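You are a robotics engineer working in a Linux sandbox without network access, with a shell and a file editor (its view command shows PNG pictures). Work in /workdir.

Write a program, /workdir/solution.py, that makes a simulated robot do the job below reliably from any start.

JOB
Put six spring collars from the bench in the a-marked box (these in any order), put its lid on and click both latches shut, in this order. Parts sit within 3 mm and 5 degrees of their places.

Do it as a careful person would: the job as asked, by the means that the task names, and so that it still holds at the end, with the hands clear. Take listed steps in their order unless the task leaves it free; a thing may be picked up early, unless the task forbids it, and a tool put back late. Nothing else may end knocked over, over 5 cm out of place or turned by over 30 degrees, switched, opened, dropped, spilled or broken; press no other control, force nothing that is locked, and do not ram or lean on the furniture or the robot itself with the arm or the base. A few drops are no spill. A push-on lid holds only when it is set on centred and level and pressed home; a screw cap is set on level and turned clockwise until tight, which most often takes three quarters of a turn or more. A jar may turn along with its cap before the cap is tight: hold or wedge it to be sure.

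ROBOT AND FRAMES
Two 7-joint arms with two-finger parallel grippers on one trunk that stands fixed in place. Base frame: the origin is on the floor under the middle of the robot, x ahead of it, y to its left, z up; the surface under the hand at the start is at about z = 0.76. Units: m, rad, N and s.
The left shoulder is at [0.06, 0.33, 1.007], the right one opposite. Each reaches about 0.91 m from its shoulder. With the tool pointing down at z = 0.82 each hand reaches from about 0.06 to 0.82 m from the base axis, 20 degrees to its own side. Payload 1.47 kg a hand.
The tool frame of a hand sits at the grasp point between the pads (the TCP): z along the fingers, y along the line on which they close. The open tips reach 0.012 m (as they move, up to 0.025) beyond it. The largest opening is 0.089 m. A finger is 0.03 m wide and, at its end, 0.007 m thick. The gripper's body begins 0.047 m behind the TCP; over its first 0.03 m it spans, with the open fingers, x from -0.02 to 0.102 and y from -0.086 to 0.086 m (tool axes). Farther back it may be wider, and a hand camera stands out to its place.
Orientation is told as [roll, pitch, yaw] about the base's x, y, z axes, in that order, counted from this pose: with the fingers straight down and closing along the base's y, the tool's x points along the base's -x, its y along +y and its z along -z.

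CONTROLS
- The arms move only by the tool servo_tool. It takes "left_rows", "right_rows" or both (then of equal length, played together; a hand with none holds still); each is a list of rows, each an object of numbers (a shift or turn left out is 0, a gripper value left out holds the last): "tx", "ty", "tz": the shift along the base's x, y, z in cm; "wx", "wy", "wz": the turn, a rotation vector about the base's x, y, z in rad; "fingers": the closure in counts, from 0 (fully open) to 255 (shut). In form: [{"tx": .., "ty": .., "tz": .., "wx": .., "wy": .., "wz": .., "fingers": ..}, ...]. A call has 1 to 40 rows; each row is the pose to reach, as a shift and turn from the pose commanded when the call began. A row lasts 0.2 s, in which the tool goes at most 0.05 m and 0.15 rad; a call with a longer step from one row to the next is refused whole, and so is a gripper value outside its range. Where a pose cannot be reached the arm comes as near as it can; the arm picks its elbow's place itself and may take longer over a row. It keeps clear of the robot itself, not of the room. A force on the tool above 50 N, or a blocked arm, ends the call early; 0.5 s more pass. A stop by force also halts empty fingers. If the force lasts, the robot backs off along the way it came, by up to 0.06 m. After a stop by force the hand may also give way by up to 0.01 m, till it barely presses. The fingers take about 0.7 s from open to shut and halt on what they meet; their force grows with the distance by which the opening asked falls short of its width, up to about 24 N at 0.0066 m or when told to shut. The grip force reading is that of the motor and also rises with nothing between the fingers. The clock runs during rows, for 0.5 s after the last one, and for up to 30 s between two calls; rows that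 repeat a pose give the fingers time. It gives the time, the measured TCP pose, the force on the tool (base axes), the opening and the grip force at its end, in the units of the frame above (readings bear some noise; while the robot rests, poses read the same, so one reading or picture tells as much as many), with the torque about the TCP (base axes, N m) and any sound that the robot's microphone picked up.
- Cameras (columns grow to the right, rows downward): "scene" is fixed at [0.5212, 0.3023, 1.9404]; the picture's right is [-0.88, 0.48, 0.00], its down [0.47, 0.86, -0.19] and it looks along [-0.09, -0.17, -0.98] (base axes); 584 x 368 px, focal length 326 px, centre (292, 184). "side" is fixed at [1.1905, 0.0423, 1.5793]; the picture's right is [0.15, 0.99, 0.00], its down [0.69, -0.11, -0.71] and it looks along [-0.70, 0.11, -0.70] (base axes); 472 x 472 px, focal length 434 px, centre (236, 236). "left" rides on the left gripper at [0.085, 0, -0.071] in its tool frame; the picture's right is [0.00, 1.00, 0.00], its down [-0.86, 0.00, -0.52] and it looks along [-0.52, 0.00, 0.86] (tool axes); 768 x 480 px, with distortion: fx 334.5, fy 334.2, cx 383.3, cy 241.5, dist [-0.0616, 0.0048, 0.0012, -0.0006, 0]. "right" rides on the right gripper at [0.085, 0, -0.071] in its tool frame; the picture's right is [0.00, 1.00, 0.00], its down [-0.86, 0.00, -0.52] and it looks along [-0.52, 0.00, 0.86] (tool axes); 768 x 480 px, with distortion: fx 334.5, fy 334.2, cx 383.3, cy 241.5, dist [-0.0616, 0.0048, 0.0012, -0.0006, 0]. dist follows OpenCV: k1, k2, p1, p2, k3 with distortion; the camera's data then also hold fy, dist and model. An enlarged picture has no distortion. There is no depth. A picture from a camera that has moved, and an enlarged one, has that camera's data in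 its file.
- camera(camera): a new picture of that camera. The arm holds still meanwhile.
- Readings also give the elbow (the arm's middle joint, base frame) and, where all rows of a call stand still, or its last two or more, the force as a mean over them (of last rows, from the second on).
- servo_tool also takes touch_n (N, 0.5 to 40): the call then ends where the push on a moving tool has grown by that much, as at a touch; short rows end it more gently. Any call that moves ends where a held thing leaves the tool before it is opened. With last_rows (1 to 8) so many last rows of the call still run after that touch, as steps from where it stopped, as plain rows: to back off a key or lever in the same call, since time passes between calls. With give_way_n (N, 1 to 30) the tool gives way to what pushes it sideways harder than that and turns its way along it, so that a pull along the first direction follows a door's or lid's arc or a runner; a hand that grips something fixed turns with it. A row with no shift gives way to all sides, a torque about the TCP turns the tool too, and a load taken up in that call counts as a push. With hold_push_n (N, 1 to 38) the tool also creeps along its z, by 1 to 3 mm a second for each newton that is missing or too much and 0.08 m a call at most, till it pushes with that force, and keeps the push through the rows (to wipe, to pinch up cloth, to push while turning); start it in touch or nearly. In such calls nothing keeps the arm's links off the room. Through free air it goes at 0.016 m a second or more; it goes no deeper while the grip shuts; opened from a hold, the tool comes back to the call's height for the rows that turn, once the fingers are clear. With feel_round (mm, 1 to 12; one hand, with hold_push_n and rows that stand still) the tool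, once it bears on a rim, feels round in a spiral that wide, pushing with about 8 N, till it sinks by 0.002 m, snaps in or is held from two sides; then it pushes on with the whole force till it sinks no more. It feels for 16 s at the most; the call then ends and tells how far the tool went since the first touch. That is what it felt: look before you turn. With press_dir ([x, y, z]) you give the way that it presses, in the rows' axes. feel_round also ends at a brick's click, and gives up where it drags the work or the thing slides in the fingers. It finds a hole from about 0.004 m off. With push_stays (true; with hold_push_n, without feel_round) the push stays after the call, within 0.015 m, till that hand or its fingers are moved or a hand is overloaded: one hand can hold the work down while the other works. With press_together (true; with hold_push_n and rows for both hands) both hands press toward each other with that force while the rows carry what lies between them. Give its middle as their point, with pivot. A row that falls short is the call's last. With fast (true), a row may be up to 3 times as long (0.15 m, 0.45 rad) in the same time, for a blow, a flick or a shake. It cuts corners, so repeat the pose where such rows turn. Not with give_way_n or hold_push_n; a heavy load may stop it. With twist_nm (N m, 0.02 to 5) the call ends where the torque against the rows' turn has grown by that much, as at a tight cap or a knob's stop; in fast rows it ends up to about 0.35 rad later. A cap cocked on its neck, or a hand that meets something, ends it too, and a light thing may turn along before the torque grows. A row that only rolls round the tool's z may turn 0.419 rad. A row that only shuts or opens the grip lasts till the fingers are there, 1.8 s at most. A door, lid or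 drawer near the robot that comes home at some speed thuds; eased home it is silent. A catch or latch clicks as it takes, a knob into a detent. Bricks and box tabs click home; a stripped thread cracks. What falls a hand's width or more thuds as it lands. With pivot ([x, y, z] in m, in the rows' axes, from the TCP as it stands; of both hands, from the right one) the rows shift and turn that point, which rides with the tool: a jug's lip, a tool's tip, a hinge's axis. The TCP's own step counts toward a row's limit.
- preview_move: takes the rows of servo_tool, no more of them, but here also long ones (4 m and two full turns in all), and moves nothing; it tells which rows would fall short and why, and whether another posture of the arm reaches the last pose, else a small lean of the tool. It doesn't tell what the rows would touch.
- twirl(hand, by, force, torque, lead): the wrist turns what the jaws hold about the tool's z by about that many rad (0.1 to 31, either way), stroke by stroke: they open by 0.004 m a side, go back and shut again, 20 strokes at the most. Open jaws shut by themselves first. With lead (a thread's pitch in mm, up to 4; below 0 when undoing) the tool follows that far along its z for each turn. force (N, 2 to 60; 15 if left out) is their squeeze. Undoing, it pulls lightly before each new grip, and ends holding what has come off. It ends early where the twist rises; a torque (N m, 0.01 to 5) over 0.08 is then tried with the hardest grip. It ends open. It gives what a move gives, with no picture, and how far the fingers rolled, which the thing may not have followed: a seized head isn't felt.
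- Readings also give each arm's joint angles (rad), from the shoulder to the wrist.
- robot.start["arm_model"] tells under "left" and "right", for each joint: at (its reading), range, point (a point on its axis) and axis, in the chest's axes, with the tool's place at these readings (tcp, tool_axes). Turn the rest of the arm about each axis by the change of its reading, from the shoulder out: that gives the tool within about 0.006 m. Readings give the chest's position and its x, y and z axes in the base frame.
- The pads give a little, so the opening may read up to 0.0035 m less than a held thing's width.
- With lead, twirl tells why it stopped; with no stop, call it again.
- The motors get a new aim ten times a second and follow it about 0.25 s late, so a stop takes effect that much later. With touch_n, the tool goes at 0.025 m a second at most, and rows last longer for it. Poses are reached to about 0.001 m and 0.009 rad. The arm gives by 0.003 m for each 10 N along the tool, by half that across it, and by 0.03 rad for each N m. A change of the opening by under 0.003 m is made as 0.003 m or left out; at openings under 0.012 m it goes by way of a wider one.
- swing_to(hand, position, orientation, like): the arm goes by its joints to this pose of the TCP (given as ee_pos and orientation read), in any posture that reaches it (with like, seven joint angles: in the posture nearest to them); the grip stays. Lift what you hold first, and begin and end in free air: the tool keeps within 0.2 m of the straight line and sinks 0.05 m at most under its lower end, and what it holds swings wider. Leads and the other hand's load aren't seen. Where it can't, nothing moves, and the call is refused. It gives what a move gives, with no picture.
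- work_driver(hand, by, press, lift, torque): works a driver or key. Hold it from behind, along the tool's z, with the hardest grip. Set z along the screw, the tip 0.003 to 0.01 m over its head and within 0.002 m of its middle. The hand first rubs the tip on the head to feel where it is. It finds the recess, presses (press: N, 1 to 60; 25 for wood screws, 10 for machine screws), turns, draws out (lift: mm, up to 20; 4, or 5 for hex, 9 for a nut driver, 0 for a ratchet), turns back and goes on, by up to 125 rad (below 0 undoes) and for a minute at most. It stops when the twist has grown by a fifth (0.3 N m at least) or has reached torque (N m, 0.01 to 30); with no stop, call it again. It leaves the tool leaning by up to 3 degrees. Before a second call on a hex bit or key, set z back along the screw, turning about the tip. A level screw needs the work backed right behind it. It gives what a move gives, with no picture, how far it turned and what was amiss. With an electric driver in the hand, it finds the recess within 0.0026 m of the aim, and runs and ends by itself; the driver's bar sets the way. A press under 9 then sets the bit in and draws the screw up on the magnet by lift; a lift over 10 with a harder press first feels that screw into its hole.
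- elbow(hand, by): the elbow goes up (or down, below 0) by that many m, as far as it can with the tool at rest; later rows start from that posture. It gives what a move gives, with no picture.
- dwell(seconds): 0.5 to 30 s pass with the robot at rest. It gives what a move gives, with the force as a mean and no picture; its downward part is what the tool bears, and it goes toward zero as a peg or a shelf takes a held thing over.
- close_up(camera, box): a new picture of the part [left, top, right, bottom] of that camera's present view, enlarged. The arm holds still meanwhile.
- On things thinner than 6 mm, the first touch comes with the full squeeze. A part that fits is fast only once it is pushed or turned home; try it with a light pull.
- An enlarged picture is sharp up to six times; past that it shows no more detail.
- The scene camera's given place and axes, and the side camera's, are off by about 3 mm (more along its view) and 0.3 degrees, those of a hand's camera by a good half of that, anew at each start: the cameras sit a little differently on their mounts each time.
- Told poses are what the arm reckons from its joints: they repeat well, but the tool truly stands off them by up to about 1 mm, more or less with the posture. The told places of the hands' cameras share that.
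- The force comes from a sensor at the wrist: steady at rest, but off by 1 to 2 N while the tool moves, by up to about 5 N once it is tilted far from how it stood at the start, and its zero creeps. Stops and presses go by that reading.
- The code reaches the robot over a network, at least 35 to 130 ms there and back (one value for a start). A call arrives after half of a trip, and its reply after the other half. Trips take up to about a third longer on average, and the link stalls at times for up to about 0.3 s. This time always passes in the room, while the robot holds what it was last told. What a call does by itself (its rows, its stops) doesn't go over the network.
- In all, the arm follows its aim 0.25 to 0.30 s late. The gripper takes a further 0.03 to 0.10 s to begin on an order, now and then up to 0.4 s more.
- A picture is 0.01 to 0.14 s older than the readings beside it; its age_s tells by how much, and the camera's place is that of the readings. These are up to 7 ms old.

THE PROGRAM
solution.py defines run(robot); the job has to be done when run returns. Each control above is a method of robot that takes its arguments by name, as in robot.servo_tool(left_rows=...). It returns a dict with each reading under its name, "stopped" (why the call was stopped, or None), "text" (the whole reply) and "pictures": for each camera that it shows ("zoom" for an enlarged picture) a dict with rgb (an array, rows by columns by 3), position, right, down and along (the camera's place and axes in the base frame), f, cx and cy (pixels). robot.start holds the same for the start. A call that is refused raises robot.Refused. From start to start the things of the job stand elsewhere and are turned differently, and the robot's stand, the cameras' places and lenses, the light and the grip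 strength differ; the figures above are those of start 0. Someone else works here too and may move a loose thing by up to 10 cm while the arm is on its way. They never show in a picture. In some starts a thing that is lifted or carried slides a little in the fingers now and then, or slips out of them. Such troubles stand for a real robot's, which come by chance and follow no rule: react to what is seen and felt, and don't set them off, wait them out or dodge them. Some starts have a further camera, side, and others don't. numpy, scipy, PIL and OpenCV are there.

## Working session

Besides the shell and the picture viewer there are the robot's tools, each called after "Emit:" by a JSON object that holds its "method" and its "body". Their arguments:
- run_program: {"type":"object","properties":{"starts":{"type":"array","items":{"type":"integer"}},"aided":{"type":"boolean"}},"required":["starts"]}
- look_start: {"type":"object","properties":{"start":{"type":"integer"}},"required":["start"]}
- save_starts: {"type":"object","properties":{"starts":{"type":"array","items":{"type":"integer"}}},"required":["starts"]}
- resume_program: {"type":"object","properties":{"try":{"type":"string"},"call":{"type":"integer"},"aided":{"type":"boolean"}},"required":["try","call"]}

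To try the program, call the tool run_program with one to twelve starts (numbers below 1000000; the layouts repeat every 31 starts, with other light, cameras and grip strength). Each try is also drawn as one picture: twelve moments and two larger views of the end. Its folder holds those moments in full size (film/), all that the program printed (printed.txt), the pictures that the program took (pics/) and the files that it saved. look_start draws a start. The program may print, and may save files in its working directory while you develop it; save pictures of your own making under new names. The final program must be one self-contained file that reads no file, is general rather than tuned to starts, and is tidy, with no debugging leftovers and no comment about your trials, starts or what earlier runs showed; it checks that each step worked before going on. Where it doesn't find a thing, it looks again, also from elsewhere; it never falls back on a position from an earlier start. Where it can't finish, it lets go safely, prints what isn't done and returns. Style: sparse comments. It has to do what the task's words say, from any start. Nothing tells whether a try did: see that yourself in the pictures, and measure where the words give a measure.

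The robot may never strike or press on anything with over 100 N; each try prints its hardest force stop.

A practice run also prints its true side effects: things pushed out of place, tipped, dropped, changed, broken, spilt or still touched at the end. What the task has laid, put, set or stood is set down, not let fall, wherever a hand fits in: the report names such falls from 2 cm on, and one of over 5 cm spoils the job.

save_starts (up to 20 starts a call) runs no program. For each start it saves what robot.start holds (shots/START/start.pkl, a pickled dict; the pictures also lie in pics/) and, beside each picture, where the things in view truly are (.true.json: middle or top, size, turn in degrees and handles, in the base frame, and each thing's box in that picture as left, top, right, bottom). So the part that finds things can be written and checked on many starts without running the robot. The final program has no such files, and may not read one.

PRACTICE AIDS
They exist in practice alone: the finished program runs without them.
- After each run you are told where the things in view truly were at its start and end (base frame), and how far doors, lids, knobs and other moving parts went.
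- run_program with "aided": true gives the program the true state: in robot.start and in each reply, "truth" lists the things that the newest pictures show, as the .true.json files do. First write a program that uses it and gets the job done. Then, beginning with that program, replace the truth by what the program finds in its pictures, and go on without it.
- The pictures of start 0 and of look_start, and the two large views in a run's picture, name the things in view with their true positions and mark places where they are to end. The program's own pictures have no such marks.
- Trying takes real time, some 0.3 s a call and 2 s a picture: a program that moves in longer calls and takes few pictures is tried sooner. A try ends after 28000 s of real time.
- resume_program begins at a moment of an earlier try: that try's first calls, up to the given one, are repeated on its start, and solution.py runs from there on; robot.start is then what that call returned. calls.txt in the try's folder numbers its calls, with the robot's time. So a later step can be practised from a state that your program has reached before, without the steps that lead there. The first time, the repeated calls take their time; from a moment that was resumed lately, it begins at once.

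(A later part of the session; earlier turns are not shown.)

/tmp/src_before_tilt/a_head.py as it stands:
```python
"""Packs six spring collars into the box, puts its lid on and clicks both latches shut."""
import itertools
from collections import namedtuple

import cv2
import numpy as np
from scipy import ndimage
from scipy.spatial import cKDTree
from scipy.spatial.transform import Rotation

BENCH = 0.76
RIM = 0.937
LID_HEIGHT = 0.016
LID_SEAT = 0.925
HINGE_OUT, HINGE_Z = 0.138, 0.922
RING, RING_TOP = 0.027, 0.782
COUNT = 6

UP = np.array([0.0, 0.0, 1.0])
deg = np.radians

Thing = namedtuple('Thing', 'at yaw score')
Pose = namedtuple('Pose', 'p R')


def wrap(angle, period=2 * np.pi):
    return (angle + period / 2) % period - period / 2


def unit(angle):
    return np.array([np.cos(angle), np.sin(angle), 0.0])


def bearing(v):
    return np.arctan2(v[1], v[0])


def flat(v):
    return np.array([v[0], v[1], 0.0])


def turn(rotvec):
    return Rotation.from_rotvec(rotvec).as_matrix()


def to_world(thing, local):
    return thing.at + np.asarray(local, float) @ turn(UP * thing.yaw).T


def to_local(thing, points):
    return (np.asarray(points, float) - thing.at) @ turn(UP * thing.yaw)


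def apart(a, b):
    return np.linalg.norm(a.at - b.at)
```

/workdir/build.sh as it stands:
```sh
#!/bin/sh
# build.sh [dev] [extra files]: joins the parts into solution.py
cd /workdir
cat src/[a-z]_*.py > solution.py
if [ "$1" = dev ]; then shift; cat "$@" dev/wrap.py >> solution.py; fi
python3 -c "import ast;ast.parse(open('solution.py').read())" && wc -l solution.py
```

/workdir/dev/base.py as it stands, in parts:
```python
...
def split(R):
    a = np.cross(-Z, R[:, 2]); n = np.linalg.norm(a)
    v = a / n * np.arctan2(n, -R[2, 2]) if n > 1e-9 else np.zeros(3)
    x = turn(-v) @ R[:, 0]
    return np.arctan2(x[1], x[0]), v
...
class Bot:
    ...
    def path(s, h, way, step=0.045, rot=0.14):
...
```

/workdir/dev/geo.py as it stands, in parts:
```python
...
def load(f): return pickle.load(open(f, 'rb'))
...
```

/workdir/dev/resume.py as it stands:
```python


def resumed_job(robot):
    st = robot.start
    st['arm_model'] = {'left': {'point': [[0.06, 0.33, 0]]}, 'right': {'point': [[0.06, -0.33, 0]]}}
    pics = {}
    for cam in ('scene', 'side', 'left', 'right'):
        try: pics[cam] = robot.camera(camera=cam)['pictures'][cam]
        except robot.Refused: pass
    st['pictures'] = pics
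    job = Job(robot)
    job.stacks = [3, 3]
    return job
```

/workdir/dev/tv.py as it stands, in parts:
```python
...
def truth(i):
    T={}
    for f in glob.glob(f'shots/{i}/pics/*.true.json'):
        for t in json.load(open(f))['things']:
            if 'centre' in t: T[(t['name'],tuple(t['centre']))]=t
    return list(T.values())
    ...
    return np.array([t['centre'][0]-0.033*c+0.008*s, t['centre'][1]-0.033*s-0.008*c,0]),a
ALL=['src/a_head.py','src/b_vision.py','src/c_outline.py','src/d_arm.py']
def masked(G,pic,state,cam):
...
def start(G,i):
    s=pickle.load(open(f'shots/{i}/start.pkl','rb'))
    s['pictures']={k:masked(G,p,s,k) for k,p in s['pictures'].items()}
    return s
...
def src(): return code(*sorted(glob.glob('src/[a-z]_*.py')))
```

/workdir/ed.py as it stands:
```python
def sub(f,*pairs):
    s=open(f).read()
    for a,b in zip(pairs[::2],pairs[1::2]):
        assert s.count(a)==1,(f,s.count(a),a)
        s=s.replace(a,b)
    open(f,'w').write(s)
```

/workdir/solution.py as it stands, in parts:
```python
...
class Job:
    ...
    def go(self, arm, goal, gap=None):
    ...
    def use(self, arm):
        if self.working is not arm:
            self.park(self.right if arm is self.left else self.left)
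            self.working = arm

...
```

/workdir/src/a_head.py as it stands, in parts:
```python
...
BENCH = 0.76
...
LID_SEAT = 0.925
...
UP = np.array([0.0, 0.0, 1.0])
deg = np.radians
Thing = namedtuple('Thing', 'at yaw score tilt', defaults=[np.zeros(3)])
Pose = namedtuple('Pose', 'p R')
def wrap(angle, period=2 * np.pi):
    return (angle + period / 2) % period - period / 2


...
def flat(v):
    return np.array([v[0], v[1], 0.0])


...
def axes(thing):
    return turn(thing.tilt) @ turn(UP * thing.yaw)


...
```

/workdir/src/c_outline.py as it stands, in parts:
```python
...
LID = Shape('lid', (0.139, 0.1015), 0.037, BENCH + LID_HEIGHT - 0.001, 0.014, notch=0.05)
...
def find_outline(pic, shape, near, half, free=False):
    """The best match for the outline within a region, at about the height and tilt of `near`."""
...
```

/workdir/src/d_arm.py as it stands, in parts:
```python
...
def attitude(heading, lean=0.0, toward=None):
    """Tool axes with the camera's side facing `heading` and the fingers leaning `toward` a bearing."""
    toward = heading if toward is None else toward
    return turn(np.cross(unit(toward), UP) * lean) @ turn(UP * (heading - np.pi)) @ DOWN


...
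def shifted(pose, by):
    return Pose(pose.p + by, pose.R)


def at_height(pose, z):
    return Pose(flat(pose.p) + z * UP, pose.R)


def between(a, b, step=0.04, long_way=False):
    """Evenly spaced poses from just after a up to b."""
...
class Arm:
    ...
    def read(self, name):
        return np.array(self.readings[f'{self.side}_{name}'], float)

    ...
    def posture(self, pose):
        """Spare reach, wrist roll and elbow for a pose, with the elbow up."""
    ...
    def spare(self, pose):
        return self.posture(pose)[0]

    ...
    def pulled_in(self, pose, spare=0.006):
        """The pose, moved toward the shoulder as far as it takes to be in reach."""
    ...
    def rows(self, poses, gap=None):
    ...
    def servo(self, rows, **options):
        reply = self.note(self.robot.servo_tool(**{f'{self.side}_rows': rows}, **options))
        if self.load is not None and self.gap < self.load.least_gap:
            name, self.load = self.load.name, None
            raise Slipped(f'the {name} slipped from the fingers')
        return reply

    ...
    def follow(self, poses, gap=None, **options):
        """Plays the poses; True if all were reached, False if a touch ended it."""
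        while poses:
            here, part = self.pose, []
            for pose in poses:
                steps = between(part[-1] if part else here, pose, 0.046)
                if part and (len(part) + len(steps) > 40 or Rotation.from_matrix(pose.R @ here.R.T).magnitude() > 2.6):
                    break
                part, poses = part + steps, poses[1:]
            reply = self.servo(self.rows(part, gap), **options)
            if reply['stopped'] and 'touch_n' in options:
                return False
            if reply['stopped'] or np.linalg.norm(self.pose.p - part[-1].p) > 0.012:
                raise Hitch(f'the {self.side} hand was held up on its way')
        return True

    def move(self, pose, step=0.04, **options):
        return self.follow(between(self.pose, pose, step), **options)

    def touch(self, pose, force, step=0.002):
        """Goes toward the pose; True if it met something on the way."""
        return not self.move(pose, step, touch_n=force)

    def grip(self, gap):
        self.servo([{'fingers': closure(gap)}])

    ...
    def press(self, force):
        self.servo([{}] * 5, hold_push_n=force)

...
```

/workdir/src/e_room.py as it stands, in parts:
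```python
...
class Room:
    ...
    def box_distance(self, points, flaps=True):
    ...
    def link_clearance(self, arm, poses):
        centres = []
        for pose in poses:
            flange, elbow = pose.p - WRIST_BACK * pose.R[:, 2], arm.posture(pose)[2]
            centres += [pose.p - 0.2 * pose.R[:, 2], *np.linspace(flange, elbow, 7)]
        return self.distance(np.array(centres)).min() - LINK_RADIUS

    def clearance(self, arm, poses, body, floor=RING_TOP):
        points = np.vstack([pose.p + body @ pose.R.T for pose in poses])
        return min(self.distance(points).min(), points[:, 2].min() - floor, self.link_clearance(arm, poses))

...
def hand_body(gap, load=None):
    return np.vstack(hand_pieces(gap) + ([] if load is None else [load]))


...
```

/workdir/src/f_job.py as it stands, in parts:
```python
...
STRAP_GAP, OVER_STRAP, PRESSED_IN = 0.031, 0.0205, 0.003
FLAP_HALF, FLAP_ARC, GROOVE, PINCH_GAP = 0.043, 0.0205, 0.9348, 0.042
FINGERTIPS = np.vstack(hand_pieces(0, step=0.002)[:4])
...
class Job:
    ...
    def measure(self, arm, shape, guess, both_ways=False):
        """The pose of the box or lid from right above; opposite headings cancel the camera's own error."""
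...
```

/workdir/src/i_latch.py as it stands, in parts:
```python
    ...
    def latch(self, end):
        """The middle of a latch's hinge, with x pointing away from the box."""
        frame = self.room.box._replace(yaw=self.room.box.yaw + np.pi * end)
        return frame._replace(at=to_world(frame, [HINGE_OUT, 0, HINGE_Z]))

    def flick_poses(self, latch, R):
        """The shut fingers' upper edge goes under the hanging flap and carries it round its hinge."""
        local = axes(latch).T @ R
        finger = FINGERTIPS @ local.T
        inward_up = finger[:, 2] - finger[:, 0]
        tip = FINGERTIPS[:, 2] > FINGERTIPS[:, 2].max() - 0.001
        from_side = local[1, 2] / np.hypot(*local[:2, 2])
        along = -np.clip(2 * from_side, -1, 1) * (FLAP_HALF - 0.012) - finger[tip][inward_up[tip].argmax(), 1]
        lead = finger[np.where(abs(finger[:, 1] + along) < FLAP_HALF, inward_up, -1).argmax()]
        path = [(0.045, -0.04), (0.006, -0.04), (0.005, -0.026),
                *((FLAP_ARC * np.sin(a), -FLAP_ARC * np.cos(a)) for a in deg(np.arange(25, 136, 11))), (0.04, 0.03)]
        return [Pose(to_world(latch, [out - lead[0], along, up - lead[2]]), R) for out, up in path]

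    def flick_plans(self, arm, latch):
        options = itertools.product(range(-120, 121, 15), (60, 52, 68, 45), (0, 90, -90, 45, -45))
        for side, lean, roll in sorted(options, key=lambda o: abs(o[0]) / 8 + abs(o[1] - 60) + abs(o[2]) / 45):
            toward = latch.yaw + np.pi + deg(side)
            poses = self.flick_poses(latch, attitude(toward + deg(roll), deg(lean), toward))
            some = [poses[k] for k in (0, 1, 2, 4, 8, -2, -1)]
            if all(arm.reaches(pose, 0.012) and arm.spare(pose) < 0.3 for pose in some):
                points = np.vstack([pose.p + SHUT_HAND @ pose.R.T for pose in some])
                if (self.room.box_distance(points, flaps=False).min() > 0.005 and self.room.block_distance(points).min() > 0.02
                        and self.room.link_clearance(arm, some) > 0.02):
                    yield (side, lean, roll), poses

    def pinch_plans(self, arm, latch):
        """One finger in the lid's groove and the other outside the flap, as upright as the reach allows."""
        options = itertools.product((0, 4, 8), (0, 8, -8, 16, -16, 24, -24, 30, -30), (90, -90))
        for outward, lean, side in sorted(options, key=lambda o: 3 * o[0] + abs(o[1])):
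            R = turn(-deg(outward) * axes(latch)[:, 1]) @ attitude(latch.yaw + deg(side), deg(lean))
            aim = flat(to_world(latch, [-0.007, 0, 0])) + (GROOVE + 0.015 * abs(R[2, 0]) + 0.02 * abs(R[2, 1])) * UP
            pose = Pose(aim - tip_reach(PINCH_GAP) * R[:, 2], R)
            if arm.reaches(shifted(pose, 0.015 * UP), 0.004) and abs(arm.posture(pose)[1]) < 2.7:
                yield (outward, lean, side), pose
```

```bash
cd /workdir; cat > dev/t_latch2.py <<'E'
from tv import *
G=src(); globals().update(G)
class Fake: pass
for i,end in ((16,1),(25,1),(30,1),(15,1)):
    r=Fake(); r.start=pickle.load(open(f'shots/{i}/start.pkl','rb')); j=Job(r); T=truth(i)
    b=[t for t in T if t['name']=='A-marked box'][0]
    j.room.box=Thing(flat(b['centre']),np.radians(b['yaw']),1); j.room.box_top=0.941
    L=j.latch(end); rows=[]
    for side,lean,roll in itertools.product([s*k for s in (1,-1) for k in range(60,116,5)],(35,40,45,52,60,68,76,84),(0,45,-45,70,-70,90,-90,120,-120)):
        toward=L.yaw+np.pi+deg(side)
        poses=j.flick_poses(L,attitude(toward+deg(roll),deg(lean),toward))
        some=[poses[k] for k in (1,2,4,8,-2)]
        sp=[min(arm.spare(p) for p in some) for arm in (j.left,j.right)]
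        if max(sp)<-0.05: continue
        pts=np.vstack([p.p+SHUT_HAND@p.R.T for p in some]); c=j.room.box_distance(pts,False).min()
        if c>0.003:
            a=(j.left,j.right)[int(np.argmax(sp))]
            rows.append((round(max(sp),3),a.side,side,lean,roll,round(c,4),round(j.room.link_clearance(a,some),3),round(a.posture(some[0])[1],1)))
    print(i,L.at.round(2),np.degrees(wrap(L.yaw)))
    for x in sorted(rows,reverse=True)[:9]: print('   ',*x)
E
python3 dev/t_latch2.py
```

```text
16 [0.74 0.27 0.92] 6.000000000000009
    -0.006 left 90 84 90 0.0062 0.087 -0.4
    -0.006 left 90 84 -90 0.0062 0.087 2.8
    -0.024 left 85 76 90 0.0054 0.079 -0.4
    -0.024 left 85 76 -90 0.0054 0.079 2.8
    -0.029 left 85 84 90 0.0084 0.083 -0.4
    -0.029 left 85 84 -90 0.0084 0.083 2.7
    -0.032 left 85 84 70 0.0034 0.082 -0.7
    -0.041 left 80 68 90 0.0035 0.069 -0.4
    -0.041 left 80 68 -90 0.0035 0.069 2.8
25 [0.69 0.28 0.92] 6.000000000000009
    0.026 left 90 84 90 0.0062 0.069 -0.7
    0.026 left 90 84 -90 0.0062 0.069 2.5
    0.012 left 85 76 90 0.0054 0.062 -0.6
    0.012 left 85 76 -90 0.0054 0.062 2.6
    0.007 left 85 84 90 0.0084 0.066 -0.6
    0.007 left 85 84 -90 0.0084 0.066 2.6
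    0.005 left 85 84 70 0.0034 0.065 -0.9
    0.0 left 80 68 90 0.0035 0.053 -0.5
    0.0 left 80 68 -90 0.0035 0.053 2.6
30 [0.68 0.06 0.92] -0.9999999999999378
    0.044 right -90 84 90 0.0062 0.112 -2.5
    0.044 right -90 84 -90 0.0062 0.112 0.7
    0.04 left 90 84 90 0.0062 0.112 -0.7
    0.04 left 90 84 -90 0.0062 0.112 2.5
    0.028 right -85 76 90 0.0054 0.109 -2.6
    0.028 right -85 76 -90 0.0054 0.109 0.6
    0.026 right -85 84 90 0.0084 0.117 -2.5
    0.026 right -85 84 -90 0.0084 0.117 0.6
    0.025 left 85 76 90 0.0054 0.109 -0.6
15 [0.66 0.17 0.92] -16.99999999999996
    0.092 right -90 84 90 0.0062 0.112 -2.2
    0.092 right -90 84 -90 0.0062 0.112 0.9
    0.08 right -85 84 90 0.0084 0.117 -2.3
    0.08 right -85 84 -90 0.0084 0.117 0.8
    0.078 right -85 84 -70 0.0034 0.117 1.2
    0.077 right -85 76 90 0.0054 0.109 -2.4
    0.077 right -85 76 -90 0.0054 0.109 0.7
    0.069 right -80 84 0 0.0032 0.123 2.4
    0.066 right -80 84 90 0.0086 0.121 -2.4
```

```bash
cd /workdir; cat > dev/r_l1.py <<'E'
def tr(job):
    rep = job.robot.camera(camera='scene'); out = ''
    for t in rep['truth']:
        if 'latch' in t['name'] and 'box' in t['name']: out += ' %s %.0f' % (t['name'].split()[-2][0], t['now'])
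        if t['name'] == 'A-marked box' and 'centre' in t: out += ' box %s %.0f t%s' % (t['centre'], t['yaw'], t['tilt'])
    return out
def closed_job(robot):
    job = resumed_job(robot); job.box_tint = -0.3; job.working = job.left
    pic = job.first_pics[-2]
    lid = find_outline(pic, LID, Thing(flat(job.left.pose.p) + (LID_SEAT - BENCH) * UP, 0, 0), (0.15, 0.15), True)
    job.room.box = Thing(flat(lid.at), lid.yaw, 1); job.room.box_top = 0.941
    lid = job.measure(job.left, LID, lid, both_ways=True)
    job.room.box = Thing(flat(lid.at), lid.yaw, 1)
    print('box', job.room.box.at, np.degrees(lid.yaw), tr(job))
    return job
def flick(job, arm, end, side, lean, roll, split=True):
    latch = job.latch(end); job.use(arm)
    toward = latch.yaw + np.pi + deg(side)
    poses = job.flick_poses(latch, attitude(toward + deg(roll), deg(lean), toward))
    pts = np.vstack([p.p + SHUT_HAND @ p.R.T for p in poses])
    print('flick', arm.side, end, side, lean, roll, 'clear %.4f' % job.room.box_distance(pts, False).min())
    job.go(arm, poses[0], 0)
    arm.follow(between(poses[0], poses[1], 0.012) + poses[1:2])
    f0 = arm.read('contact_force')
    for part in (between(poses[1], poses[2], 0.005) + poses[3:4], poses[4:6], poses[6:9], poses[9:-1]):
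        arm.follow(part)
        print('   F', (arm.read('contact_force') - f0) @ axes(latch), tr(job))
    arm.follow(poses[-1:])
def pinch(job, arm, end, outward, lean, side=None):
    latch = job.latch(end); job.use(arm)
    pose = next(p for o, p in job.pinch_plans(arm, latch) if o[:2] == (outward, lean))
    job.go(arm, arm.pulled_in(shifted(pose, 0.03 * UP), 0.002), PINCH_GAP)
    arm.follow([shifted(pose, 0.014 * UP)] * 2)
    felt = arm.touch(shifted(pose, -0.005 * UP), 3, 0.002); z = arm.pose.p[2] - pose.p[2]
    arm.press(8); arm.clicked = False
    arm.grip(0)
    print('pinch', arm.side, end, outward, lean, felt, 'z %.4f %.4f' % (z, arm.pose.p[2] - pose.p[2]), 'gap', arm.gap, arm.clicked, arm.read('contact_force'), tr(job))
    arm.grip(0.036); arm.move(arm.pulled_in(shifted(pose, 0.03 * UP), 0.002), 0.015)
E
cat > /tmp/x.py <<'E'
def run(robot):
    job = closed_job(robot)
    e = 0 if job.latch(0).at[1] > job.latch(1).at[1] else 1
    flick(job, job.left, e, 0, 60, 0); pinch(job, job.left, e, 0, 0)
    flick(job, job.left, 1 - e, -60, 60, 0); pinch(job, job.left, 1 - e, 0, 0)
E
./build.sh dev dev/resume.py dev/r_l1.py /tmp/x.py
```

```text
1327 solution.py
```

Emit:
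{"method": "resume_program", "body": {"try": "021_start13", "call": 199, "aided": true}}

```text
start 13: the program crashed; ended at 385 s after 34 calls; force stops 0; side effects: none; picture: runs/024_start13/film.png
truly, at the start (base frame, m): spring collar middle [0.504, -0.368, 0.771], turned 4.0 degrees; A-marked box top [0.595, 0.048, 0.763], turned -87.0 degrees; spring collar middle [0.781, -0.395, 0.771], turned 1.0 degrees; spring collar middle [0.653, -0.269, 0.771], turned -3.0 degrees; spring collar middle [0.823, -0.15, 0.771], turned -62.0 degrees; spring collar middle [0.49, -0.256, 0.771], turned -6.0 degrees; spring collar middle [0.532, -0.159, 0.771], turned 0.0 degrees; A-marked box middle [0.595, 0.048, 0.848], turned -87.0 degrees; A-marked box lid middle [0.592, 0.36, 0.768], turned 2.0 degrees; A-marked box front latch middle [0.587, 0.188, 0.911], turned to 165.0 degrees (shut 0.0, open 165.0); grey latch tongue middle [0.587, 0.198, 0.904], turned to 0.0 degrees (shut 0.0, open 20.0); A-marked box rear latch middle [0.603, -0.093, 0.911], turned to 165.0 degrees (shut 0.0, open 165.0); grey latch tongue middle [0.603, -0.102, 0.904], turned to 0.0 degrees (shut 0.0, open 20.0); collar grip middle [0.469, -0.268, 0.775], turned to -0.0 degrees (shut 0.0, open 40.0); collar grip middle [0.512, -0.173, 0.775], turned to -0.0 degrees (shut 0.0, open 40.0)
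truly, at the end (base frame, m): A-marked box middle [0.595, 0.048, 0.848], turned -87.0 degrees; A-marked box lid middle [0.595, 0.047, 0.933], turned -87.0 degrees; grey latch tongue middle [0.587, 0.188, 0.944], turned to -0.0 degrees (shut 0.0, open 20.0); grey strap end middle [0.593, 0.088, 0.937], turned to 0.0 degrees (shut 0.0, open 33.0); A-marked box lid handle middle [0.595, 0.047, 0.937], slid to -0.0 (shut 0.0, open 0.022); grey strap end middle [0.597, 0.007, 0.937], turned to 0.0 degrees (shut 0.0, open 33.0); A-marked box rear latch middle [0.604, -0.093, 0.911], turned to 165.0 degrees (shut 0.0, open 165.0); grey latch tongue middle [0.604, -0.102, 0.904], turned to 0.0 degrees (shut 0.0, open 20.0)
truly, parts that move: A-marked box front latch turns from 0 (shut) to 165 (open) degrees: 165 at the start, 18.5 to 165 on the way, 18.5 at the end; grey latch tongue turns from 0 (shut) to 20 (open) degrees: 0 at the start, 0 to 0 on the way, 0 at the end; A-marked box rear latch turns from 0 (shut) to 165 (open) degrees: 165 at the start, 165 to 165 on the way, 165 at the end; grey latch tongue turns from 0 (shut) to 20 (open) degrees: 0 at the start, 0 to 0 on the way, 0 at the end; collar grip turns from 0 (shut) to 40 (open) degrees: -0 at the start, -0 to -0 on the way, -0 at the end; collar grip turns from 0 (shut) to 40 (open) degrees: -0 at the start, -0 to -0 on the way, -0 at the end; grey latch tongue turns from 0 (shut) to 20 (open) degrees: 0 at the start, 0 to 0 on the way, 0 at the end; collar grip turns from 0 (shut) to 40 (open) degrees: -0 at the start, -0 to -0 on the way, -0 at the end
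box [0.593 0.05  0.   ] 93.50884595422254  box [0.595, 0.048, 0.848] -87 t0 r 165 f 165
flick left 0 0 60 0 clear 0.0086
   F [ 2.1775 -0.4341 -2.8   ]  box [0.595, 0.048, 0.849] -87 t0 f 151 r 165
   F [ 2.5443  0.6455 -2.7   ]  box [0.595, 0.048, 0.849] -87 t0 f 129 r 165
   F [ 3.3734  1.0956 -0.9   ]  box [0.595, 0.048, 0.848] -87 t0 f 98 r 165
   F [ 4.1982 -0.1572  2.1   ]  box [0.595, 0.048, 0.848] -87 t0 f 42 r 165
pinch left 0 0 0 True z 0.0008 0.0094 gap 0.0091 False [-8.6  6.9 23.3]  box [0.595, 0.048, 0.848] -87 t0 r 165
Traceback (most recent call last):
  File "solution.py", line 1326, in run
    try: _run(spy)
         ~~~~^^^^^
  File "solution.py", line 1267, in run
    flick(job, job.left, e, 0, 60, 0); pinch(job, job.left, e, 0, 0)
                                       ~~~~~^^^^^^^^^^^^^^^^^^^^^^^^
  File "solution.py", line 1263, in pinch
    arm.grip(0.036); arm.move(arm.pulled_in(shifted(pose, 0.03 * UP), 0.002), 0.015)
                     ~~~~~~~~^^^^^^^^^^^^^^^^^^^^^^^^^^^^^^^^^^^^^^^^^^^^^^^^^^^^^^^
  File "solution.py", line 555, in move
    return self.follow(between(self.pose, pose, step), **options)
           ~~~~~~~~~~~^^^^^^^^^^^^^^^^^^^^^^^^^^^^^^^^^^^^^^^^^^^
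  File "solution.py", line 551, in follow
    raise Hitch(f'the {self.side} hand was held up on its way')
<run_path>.Hitch: the left hand was held up on its way
```

```bash
cd /workdir; cut -c1-330 runs/024_start13/log.txt | tail -32; ls runs/024_start13/film
```

```text
17 365.6 flick l 4 [0.5775, 0.2257, 0.9011] F [1.9, 1.3, -0.9] gap 0.0 q 0.2 0.4 -0.5 2.0 1.2 1.4 -2.4 ez 1.25   
      truth ('front', 150.6)
18 365.6 tr<flick scene
      truth ('front', 150.7)
 ##    F ##   ## [ 2.1775 -0.4341 -2.8   ] ##   ##  box [0.595, 0.048, 0.849] -87 t0 f 151 r 165
19 366.7 flick l 2 [0.5774, 0.2311, 0.9082] F [0.8, 1.6, -0.8] gap 0.0 q 0.2 0.4 -0.5 1.9 1.2 1.4 -2.4 ez 1.26   
      truth ('front', 129.4)
20 366.7 tr<flick scene
      truth ('front', 129.3)
 ##    F ##   ## [ 2.5443  0.6455 -2.7   ] ##   ##  box [0.595, 0.048, 0.849] -87 t0 f 129 r 165
21 368.0 flick l 3 [0.5772, 0.2368, 0.9173] F [0.3, 2.4, 1.0] gap 0.0 q 0.2 0.4 -0.5 1.9 1.2 1.5 -2.4 ez 1.26   
      truth ('front', 98.1)
22 368.0 tr<flick scene
 ##    F ##   ## [ 3.3734  1.0956 -0.9   ] ##   ##  box [0.595, 0.048, 0.848] -87 t0 f 98 r 165
23 369.7 flick l 5 [0.5779, 0.2304, 0.9382] F [1.5, 3.3, 4.0] gap 0.0 q 0.2 0.4 -0.5 1.9 1.2 1.5 -2.3 ez 1.26   
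      truth ('front', 42.7)
24 369.7 tr<flick scene
      truth ('front', 42.5)
 ##    F ##   ## [ 4.1982 -0.1572  2.1   ] ##   ##  box [0.595, 0.048, 0.848] -87 t0 f 42 r 165
25 370.8 flick l 1 [0.5745, 0.2541, 0.9486] F [1.7, -0.7, 1.8] gap 0.0 q 0.2 0.4 -0.5 1.9 1.2 1.5 -2.3 ez 1.27   
27 375.6 go<pinch l 20 [0.5847, 0.1798, 0.9885] F [-0.5, 0.1, 0.5] gap 0.042 q 0.8 0.3 -0.6 1.7 0.2 1.2 0.2 ez 1.28   
28 376.6 pinch l 2 [0.5855, 0.1806, 0.9722] F [-0.4, 0.3, 0.6] gap 0.042 q 0.8 0.3 -0.6 1.7 0.2 1.2 0.2 ez 1.27   
29 379.0 touch<pinch l 10 [0.5858, 0.1815, 0.9592] F [-1.0, 1.4, 1.2] gap 0.0425 q 0.8 0.3 -0.6 1.7 0.2 1.2 0.2 ez 1.27 TOUCH  
      truth ('front', 47.2)
30 380.6 press<pinch l 5 [0.5857, 0.182, 0.9581] F [-2.8, 3.5, 8.2] gap 0.0432 q 0.8 0.3 -0.6 1.7 0.2 1.2 0.2 ez 1.27   
      truth ('front', 50.5)
31 381.8 grip<pinch l 1 [0.5858, 0.1846, 0.9678] F [-8.6, 6.9, 23.3] gap 0.0091 q 0.8 0.3 -0.6 1.7 0.2 1.2 0.2 ez 1.27   
      truth ('LID', 0.595, 0.047, 0.933, -87.0, 0) ('front', 18.5)
32 381.8 tr<pinch scene
 ## pinch ##   ## left ##   ## 0 ##   ## 0 ##   ## 0 ##   ## True ##   ## z 0.0008 0.0094 ##   ## gap ##   ## 0.0091 ##   ## False ##   ## [-8.6  6.9 23.3] ##   ##  box [0.595, 0.048, 0.848] -87 t0 r 165
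33 384.2 grip<pinch l 1 [0.586, 0.1826, 0.971] F [-0.2, 0.1, 0.5] gap 0.036 q 0.8 0.3 -0.6 1.7 0.2 1.2 0.2 ez 1.27   
34 385.2 pinch l 2 [0.5842, 0.1793, 0.9709] F [-0.1, 0.0, 0.8] gap 0.036 q 0.8 0.3 -0.6 1.7 0.2 1.2 0.2 ez 1.27   
00_275s.png
01_290s.png
02_306s.png
03_322s.png
04_340s.png
05_345s.png
06_366s.png
07_367s.png
08_368s.png
09_370s.png
10_382s.png
11_385s.png
```

```bash
cd /workdir; python3 - <<'E'
from ed import sub
sub('src/i_latch.py', '''for a in deg(np.arange(25, 136, 11))), (0.04, 0.03)]''', '''for a in deg(np.arange(25, 136, 11))),
                (0.026, 0.014), (0.024, 0.004), (0.008, 0.015)]''',
'''[-0.007, 0, 0]''', '''[-0.006, 0, 0]''',
'''(0, 1, 2, 4, 8, -2, -1)''', '''(0, 1, 2, 4, 8, -2, -1)''')
sub('src/f_job.py', '0.9348, 0.042', '0.9348, 0.044')
sub('src/d_arm.py', '''            reply = self.servo(self.rows(part, gap), **options)
''', '''            reply = self.servo(self.rows(part, gap), **options)
            if not reply['stopped'] and 0.005 < np.linalg.norm(self.pose.p - part[-1].p) < 0.03:
                reply = self.servo(self.rows(between(self.pose, part[-1], 0.01), gap), **options)
''')
sub('dev/r_l1.py', '''poses[6:9], poses[9:-1]):''', '''poses[6:9], poses[9:-3]):''',
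'''    arm.follow(poses[-1:])
''', '''    arm.follow(poses[-3:-1])
    end = shifted(poses[-1], 0.3 * (poses[-1].p - poses[-2].p))
    felt = arm.touch(end, 5, 0.003)
    print('   stroke', felt, 1000 * (arm.pose.p - poses[-1].p) @ axes(latch), (arm.read('contact_force') - f0) @ axes(latch), tr(job))
    arm.follow([shifted(poses[-1], axes(latch) @ [0.03, 0, 0.015])])
''')
E
./build.sh dev dev/resume.py dev/r_l1.py /tmp/x.py
```

```text
1334 solution.py
```

Emit:
{"method": "resume_program", "body": {"try": "021_start13", "call": 199, "aided": true}}

```text
start 13: the program crashed; ended at 394 s after 38 calls; force stops 0; side effects: none; picture: runs/025_start13/film.png
truly, at the start (base frame, m): spring collar middle [0.504, -0.368, 0.771], turned 4.0 degrees; A-marked box top [0.595, 0.048, 0.763], turned -87.0 degrees; spring collar middle [0.781, -0.395, 0.771], turned 1.0 degrees; spring collar middle [0.653, -0.269, 0.771], turned -3.0 degrees; spring collar middle [0.823, -0.15, 0.771], turned -62.0 degrees; spring collar middle [0.49, -0.256, 0.771], turned -6.0 degrees; spring collar middle [0.532, -0.159, 0.771], turned 0.0 degrees; A-marked box middle [0.595, 0.048, 0.848], turned -87.0 degrees; A-marked box lid middle [0.592, 0.36, 0.768], turned 2.0 degrees; A-marked box front latch middle [0.587, 0.188, 0.911], turned to 165.0 degrees (shut 0.0, open 165.0); grey latch tongue middle [0.587, 0.198, 0.904], turned to 0.0 degrees (shut 0.0, open 20.0); A-marked box rear latch middle [0.603, -0.093, 0.911], turned to 165.0 degrees (shut 0.0, open 165.0); grey latch tongue middle [0.603, -0.102, 0.904], turned to 0.0 degrees (shut 0.0, open 20.0); collar grip middle [0.469, -0.268, 0.775], turned to -0.0 degrees (shut 0.0, open 40.0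); collar grip middle [0.512, -0.173, 0.775], turned to -0.0 degrees (shut 0.0, open 40.0)
truly, at the end (base frame, m): A-marked box middle [0.596, 0.048, 0.848], turned -87.0 degrees; A-marked box lid middle [0.596, 0.049, 0.933], turned -87.0 degrees; grey latch tongue middle [0.588, 0.179, 0.943], turned to -0.0 degrees (shut 0.0, open 20.0); grey strap end middle [0.593, 0.09, 0.937], turned to 0.0 degrees (shut 0.0, open 33.0); A-marked box lid handle middle [0.596, 0.049, 0.937], slid to -0.0 (shut 0.0, open 0.022); grey strap end middle [0.598, 0.009, 0.937], turned to 0.0 degrees (shut 0.0, open 33.0); A-marked box rear latch middle [0.604, -0.092, 0.911], turned to 165.0 degrees (shut 0.0, open 165.0); grey latch tongue middle [0.604, -0.102, 0.904], turned to 0.0 degrees (shut 0.0, open 20.0)
truly, parts that move: A-marked box front latch turns from 0 (shut) to 165 (open) degrees: 165 at the start, -0 to 165 on the way, -0 at the end; grey latch tongue turns from 0 (shut) to 20 (open) degrees: 0 at the start, 0 to 0 on the way, 0 at the end; A-marked box rear latch turns from 0 (shut) to 165 (open) degrees: 165 at the start, 165 to 165 on the way, 165 at the end; grey latch tongue turns from 0 (shut) to 20 (open) degrees: 0 at the start, 0 to 0 on the way, 0 at the end; collar grip turns from 0 (shut) to 40 (open) degrees: -0 at the start, -0 to -0 on the way, -0 at the end; collar grip turns from 0 (shut) to 40 (open) degrees: -0 at the start, -0 to -0 on the way, -0 at the end; grey strap end turns from 0 (shut) to 33 (open) degrees: 0 at the start, 0 to 0 on the way, 0 at the end; A-marked box lid handle slides from 0 (shut) to 22 (open) mm: -0 at the start, -0 to -0 on the way, -0 at the end
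box [0.5929 0.0501 0.    ] 93.54176396665572  box [0.595, 0.048, 0.848] -87 t0 r 165 f 165
flick left 0 0 60 0 clear 0.0040
   F [ 1.6217  0.3004 -2.8   ]  box [0.595, 0.048, 0.849] -87 t0 f 147 r 165
   F [ 2.4078  0.0514 -2.5   ]  box [0.596, 0.048, 0.849] -87 t0 f 126 r 165
   F [ 3.1003 -0.0917 -0.8   ]  box [0.595, 0.048, 0.848] -87 t0 f 96 r 165
   F [4.3289 0.3332 2.3   ]  box [0.595, 0.048, 0.848] -87 t0 f 43 r 165
   stroke False [-3.6128 -0.2397  1.7904] [ 2.5323  0.4444 -2.2   ]  box [0.596, 0.047, 0.849] -87 t1 f 14 r 165
pinch left 0 0 0 True z -0.0001 0.0026 gap 0.0259 True [-2.4 -0.8 12.3]  box [0.596, 0.048, 0.848] -87 t0 r 165
flick left 1 -60 60 0 clear 0.0040
Traceback (most recent call last):
  File "solution.py", line 1333, in run
    try: _run(spy)
         ~~~~^^^^^
  File "solution.py", line 1275, in run
    flick(job, job.left, 1 - e, -60, 60, 0); pinch(job, job.left, 1 - e, 0, 0)
    ~~~~~^^^^^^^^^^^^^^^^^^^^^^^^^^^^^^^^^^
  File "solution.py", line 1250, in flick
    job.go(arm, poses[0], 0)
    ~~~~~~^^^^^^^^^^^^^^^^^^
  File "solution.py", line 710, in go
    raise Hitch(f'no clear way for the {arm.side} hand')
<run_path>.Hitch: no clear way for the left hand
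```

```bash
cd /workdir; cut -c1-400 runs/025_start13/log.txt | tail -16; python3 - <<'E'
import pickle
s=pickle.load(open('shots/13/start.pkl','rb'))
for k,v in s['arm_model']['left'].items(): print(k,v)
E
```

```text
 ##    stroke ##   ## False ##   ## [-3.6128 -0.2397  1.7904] ##   ## [ 2.5323  0.4444 -2.2   ] ##   ##  box [0.596, 0.047, 0.849] -87 t1 f 14 r 165
28 374.4 flick l 1 [0.58, 0.2519, 0.9522] F [1.6, -1.0, 1.9] gap 0.0 q 0.2 0.4 -0.5 1.9 1.2 1.5 -2.3 ez 1.26   
      truth ('front', 14.1)
30 379.9 go<pinch l 20 [0.5853, 0.1827, 0.9887] F [-0.2, 0.1, 0.5] gap 0.0439 q 0.8 0.3 -0.6 1.7 0.2 1.2 0.2 ez 1.28   
31 381.0 pinch l 2 [0.5843, 0.1817, 0.9718] F [-0.3, 0.2, 0.6] gap 0.0439 q 0.8 0.3 -0.6 1.7 0.2 1.2 0.2 ez 1.28   
32 383.6 touch<pinch l 10 [0.5846, 0.1813, 0.9581] F [-0.3, 0.2, 0.8] gap 0.0439 q 0.8 0.3 -0.6 1.7 0.2 1.2 0.2 ez 1.27 TOUCH  
33 385.2 press<pinch l 5 [0.5858, 0.1805, 0.9573] F [-0.3, -0.7, 7.4] gap 0.0449 q 0.8 0.3 -0.6 1.7 0.2 1.1 0.2 ez 1.27   
      truth ('front', 14.4)
34 390.8 grip<pinch l 1 [0.5865, 0.1798, 0.9608] F [-2.4, -0.8, 12.3] gap 0.0259 q 0.8 0.3 -0.6 1.7 0.2 1.2 0.2 ez 1.27  ['heard: click'] 
      truth ('LID', 0.596, 0.05, 0.933, -87.0, 0) ('front', -0.0)
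35 390.8 tr<pinch scene
 ## pinch ##   ## left ##   ## 0 ##   ## 0 ##   ## 0 ##   ## True ##   ## z -0.0001 0.0026 ##   ## gap ##   ## 0.0259 ##   ## True ##   ## [-2.4 -0.8 12.3] ##   ##  box [0.596, 0.048, 0.848] -87 t0 r 165
36 392.3 grip<pinch l 1 [0.5865, 0.1799, 0.9609] F [-0.3, 0.2, 0.7] gap 0.036 q 0.8 0.3 -0.6 1.7 0.2 1.2 0.2 ez 1.27   
37 393.3 pinch l 2 [0.5832, 0.1834, 0.979] F [-0.4, 0.2, 0.4] gap 0.036 q 0.8 0.3 -0.6 1.7 0.1 1.2 0.2 ez 1.28   
38 394.1 pinch l 1 [0.5853, 0.1818, 0.989] F [0.2, 0.0, 0.6] gap 0.036 q 0.8 0.3 -0.6 1.7 0.2 1.2 0.2 ez 1.28   
 ## flick ##   ## left ##   ## 1 ##   ## -60 ##   ## 60 ##   ## 0 ##   ## clear 0.0040
at [0.40945, 0.05166, 0.185, 1.43623, -0.00995, 1.65649, -2.54836]
range [[-3.05433, 3.05433], [-2.02458, 2.05949], [-3.05433, 3.05433], [-0.05236, 3.15905], [-3.05433, 3.05433], [-1.65806, 3.10669], [-3.05433, 3.05433]]
point [[0.06, 0.33, 0.0], [0.06, 0.33, 0.0], [0.0739, 0.324, 0.2926], [0.1173, 0.2946, 0.2899], [0.3953, 0.108, 0.3958], [0.3953, 0.108, 0.3958], [0.4582, 0.0657, 0.2987]]
axis [[0.0, 0.0, -1.0], [0.398, 0.9174, 0.0], [-0.0474, 0.0206, -0.9987], [0.5597, 0.8286, -0.0095], [-0.8262, 0.5571, -0.0836], [0.5591, 0.8291, 0.0004], [0.0014, -0.0014, 1.0]]
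slides [False, False, False, False, False, False, False]
tcp [0.458, 0.0659, 0.1489]
tool_axes [[-1.0, 0.0, 0.0014], [0.0, 1.0, 0.0014], [-0.0014, 0.0014, -1.0]]
```

```bash
cd /workdir; cat > /tmp/t.py <<'E'
import sys; sys.path.insert(0,'dev')
from tv import *
G=src(); globals().update(G)
np.set_printoptions(precision=3,suppress=True,linewidth=200)
class Fake: pass
r=Fake(); r.start=pickle.load(open(f'shots/13/start.pkl','rb')); j=Job(r)
j.room.box=Thing(np.array([.593,.05,0]),deg(93.5),1); j.room.box_top=0.941
arm=j.left; L=j.latch(1); toward=L.yaw+np.pi+deg(-60)
poses=j.flick_poses(L,attitude(toward,deg(60),toward))
start=Pose(np.array([0.5853, 0.1818, 0.989]),attitude(deg(3.5)))
print(arm.posture(start),arm.posture(poses[0]))
body=hand_body(0.036)
print([j.room.clearance(arm,[p],body) for p in (start,poses[0])])
a,b=at_height(start,1.05),at_height(poses[0],1.05)
for p in between(a,b)+between(b,poses[0]): print(p.p, '%.3f %.2f'%arm.posture(p)[:2], '%.3f %.3f'%(j.room.clearance(arm,[p],body), j.room.link_clearance(arm,[p])))
E
python3 /tmp/t.py
```

```text
(np.float64(0.12612453324484318), np.float64(0.3360144478291332), array([0.177, 0.297, 1.279])) (np.float64(0.03307013206302334), np.float64(2.024421515489195), array([0.19 , 0.089, 1.123]))
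[np.float64(0.023864285714285782), np.float64(0.011913843848935596)]
[0.582 0.144 1.05 ] 0.107 0.52 0.082 0.256
[0.578 0.107 1.05 ] 0.112 0.72 0.080 0.252
[0.575 0.069 1.05 ] 0.111 0.92 0.079 0.245
[0.571 0.031 1.05 ] 0.105 1.12 0.078 0.236
[ 0.568 -0.006  1.05 ] 0.093 1.30 0.078 0.224
[ 0.564 -0.044  1.05 ] 0.078 1.46 0.078 0.210
[ 0.56  -0.081  1.05 ] 0.059 1.59 0.079 0.194
[ 0.557 -0.119  1.05 ] 0.038 1.69 0.081 0.176
[ 0.553 -0.157  1.05 ] 0.015 1.73 0.084 0.157
[ 0.553 -0.157  1.015] 0.021 1.80 0.049 0.122
[ 0.553 -0.157  0.98 ] 0.027 1.87 0.015 0.100
[ 0.553 -0.157  0.945] 0.030 1.93 0.008 0.100
[ 0.553 -0.157  0.91 ] 0.033 1.98 0.007 0.100
[ 0.553 -0.157  0.876] 0.033 2.02 0.012 0.100
```

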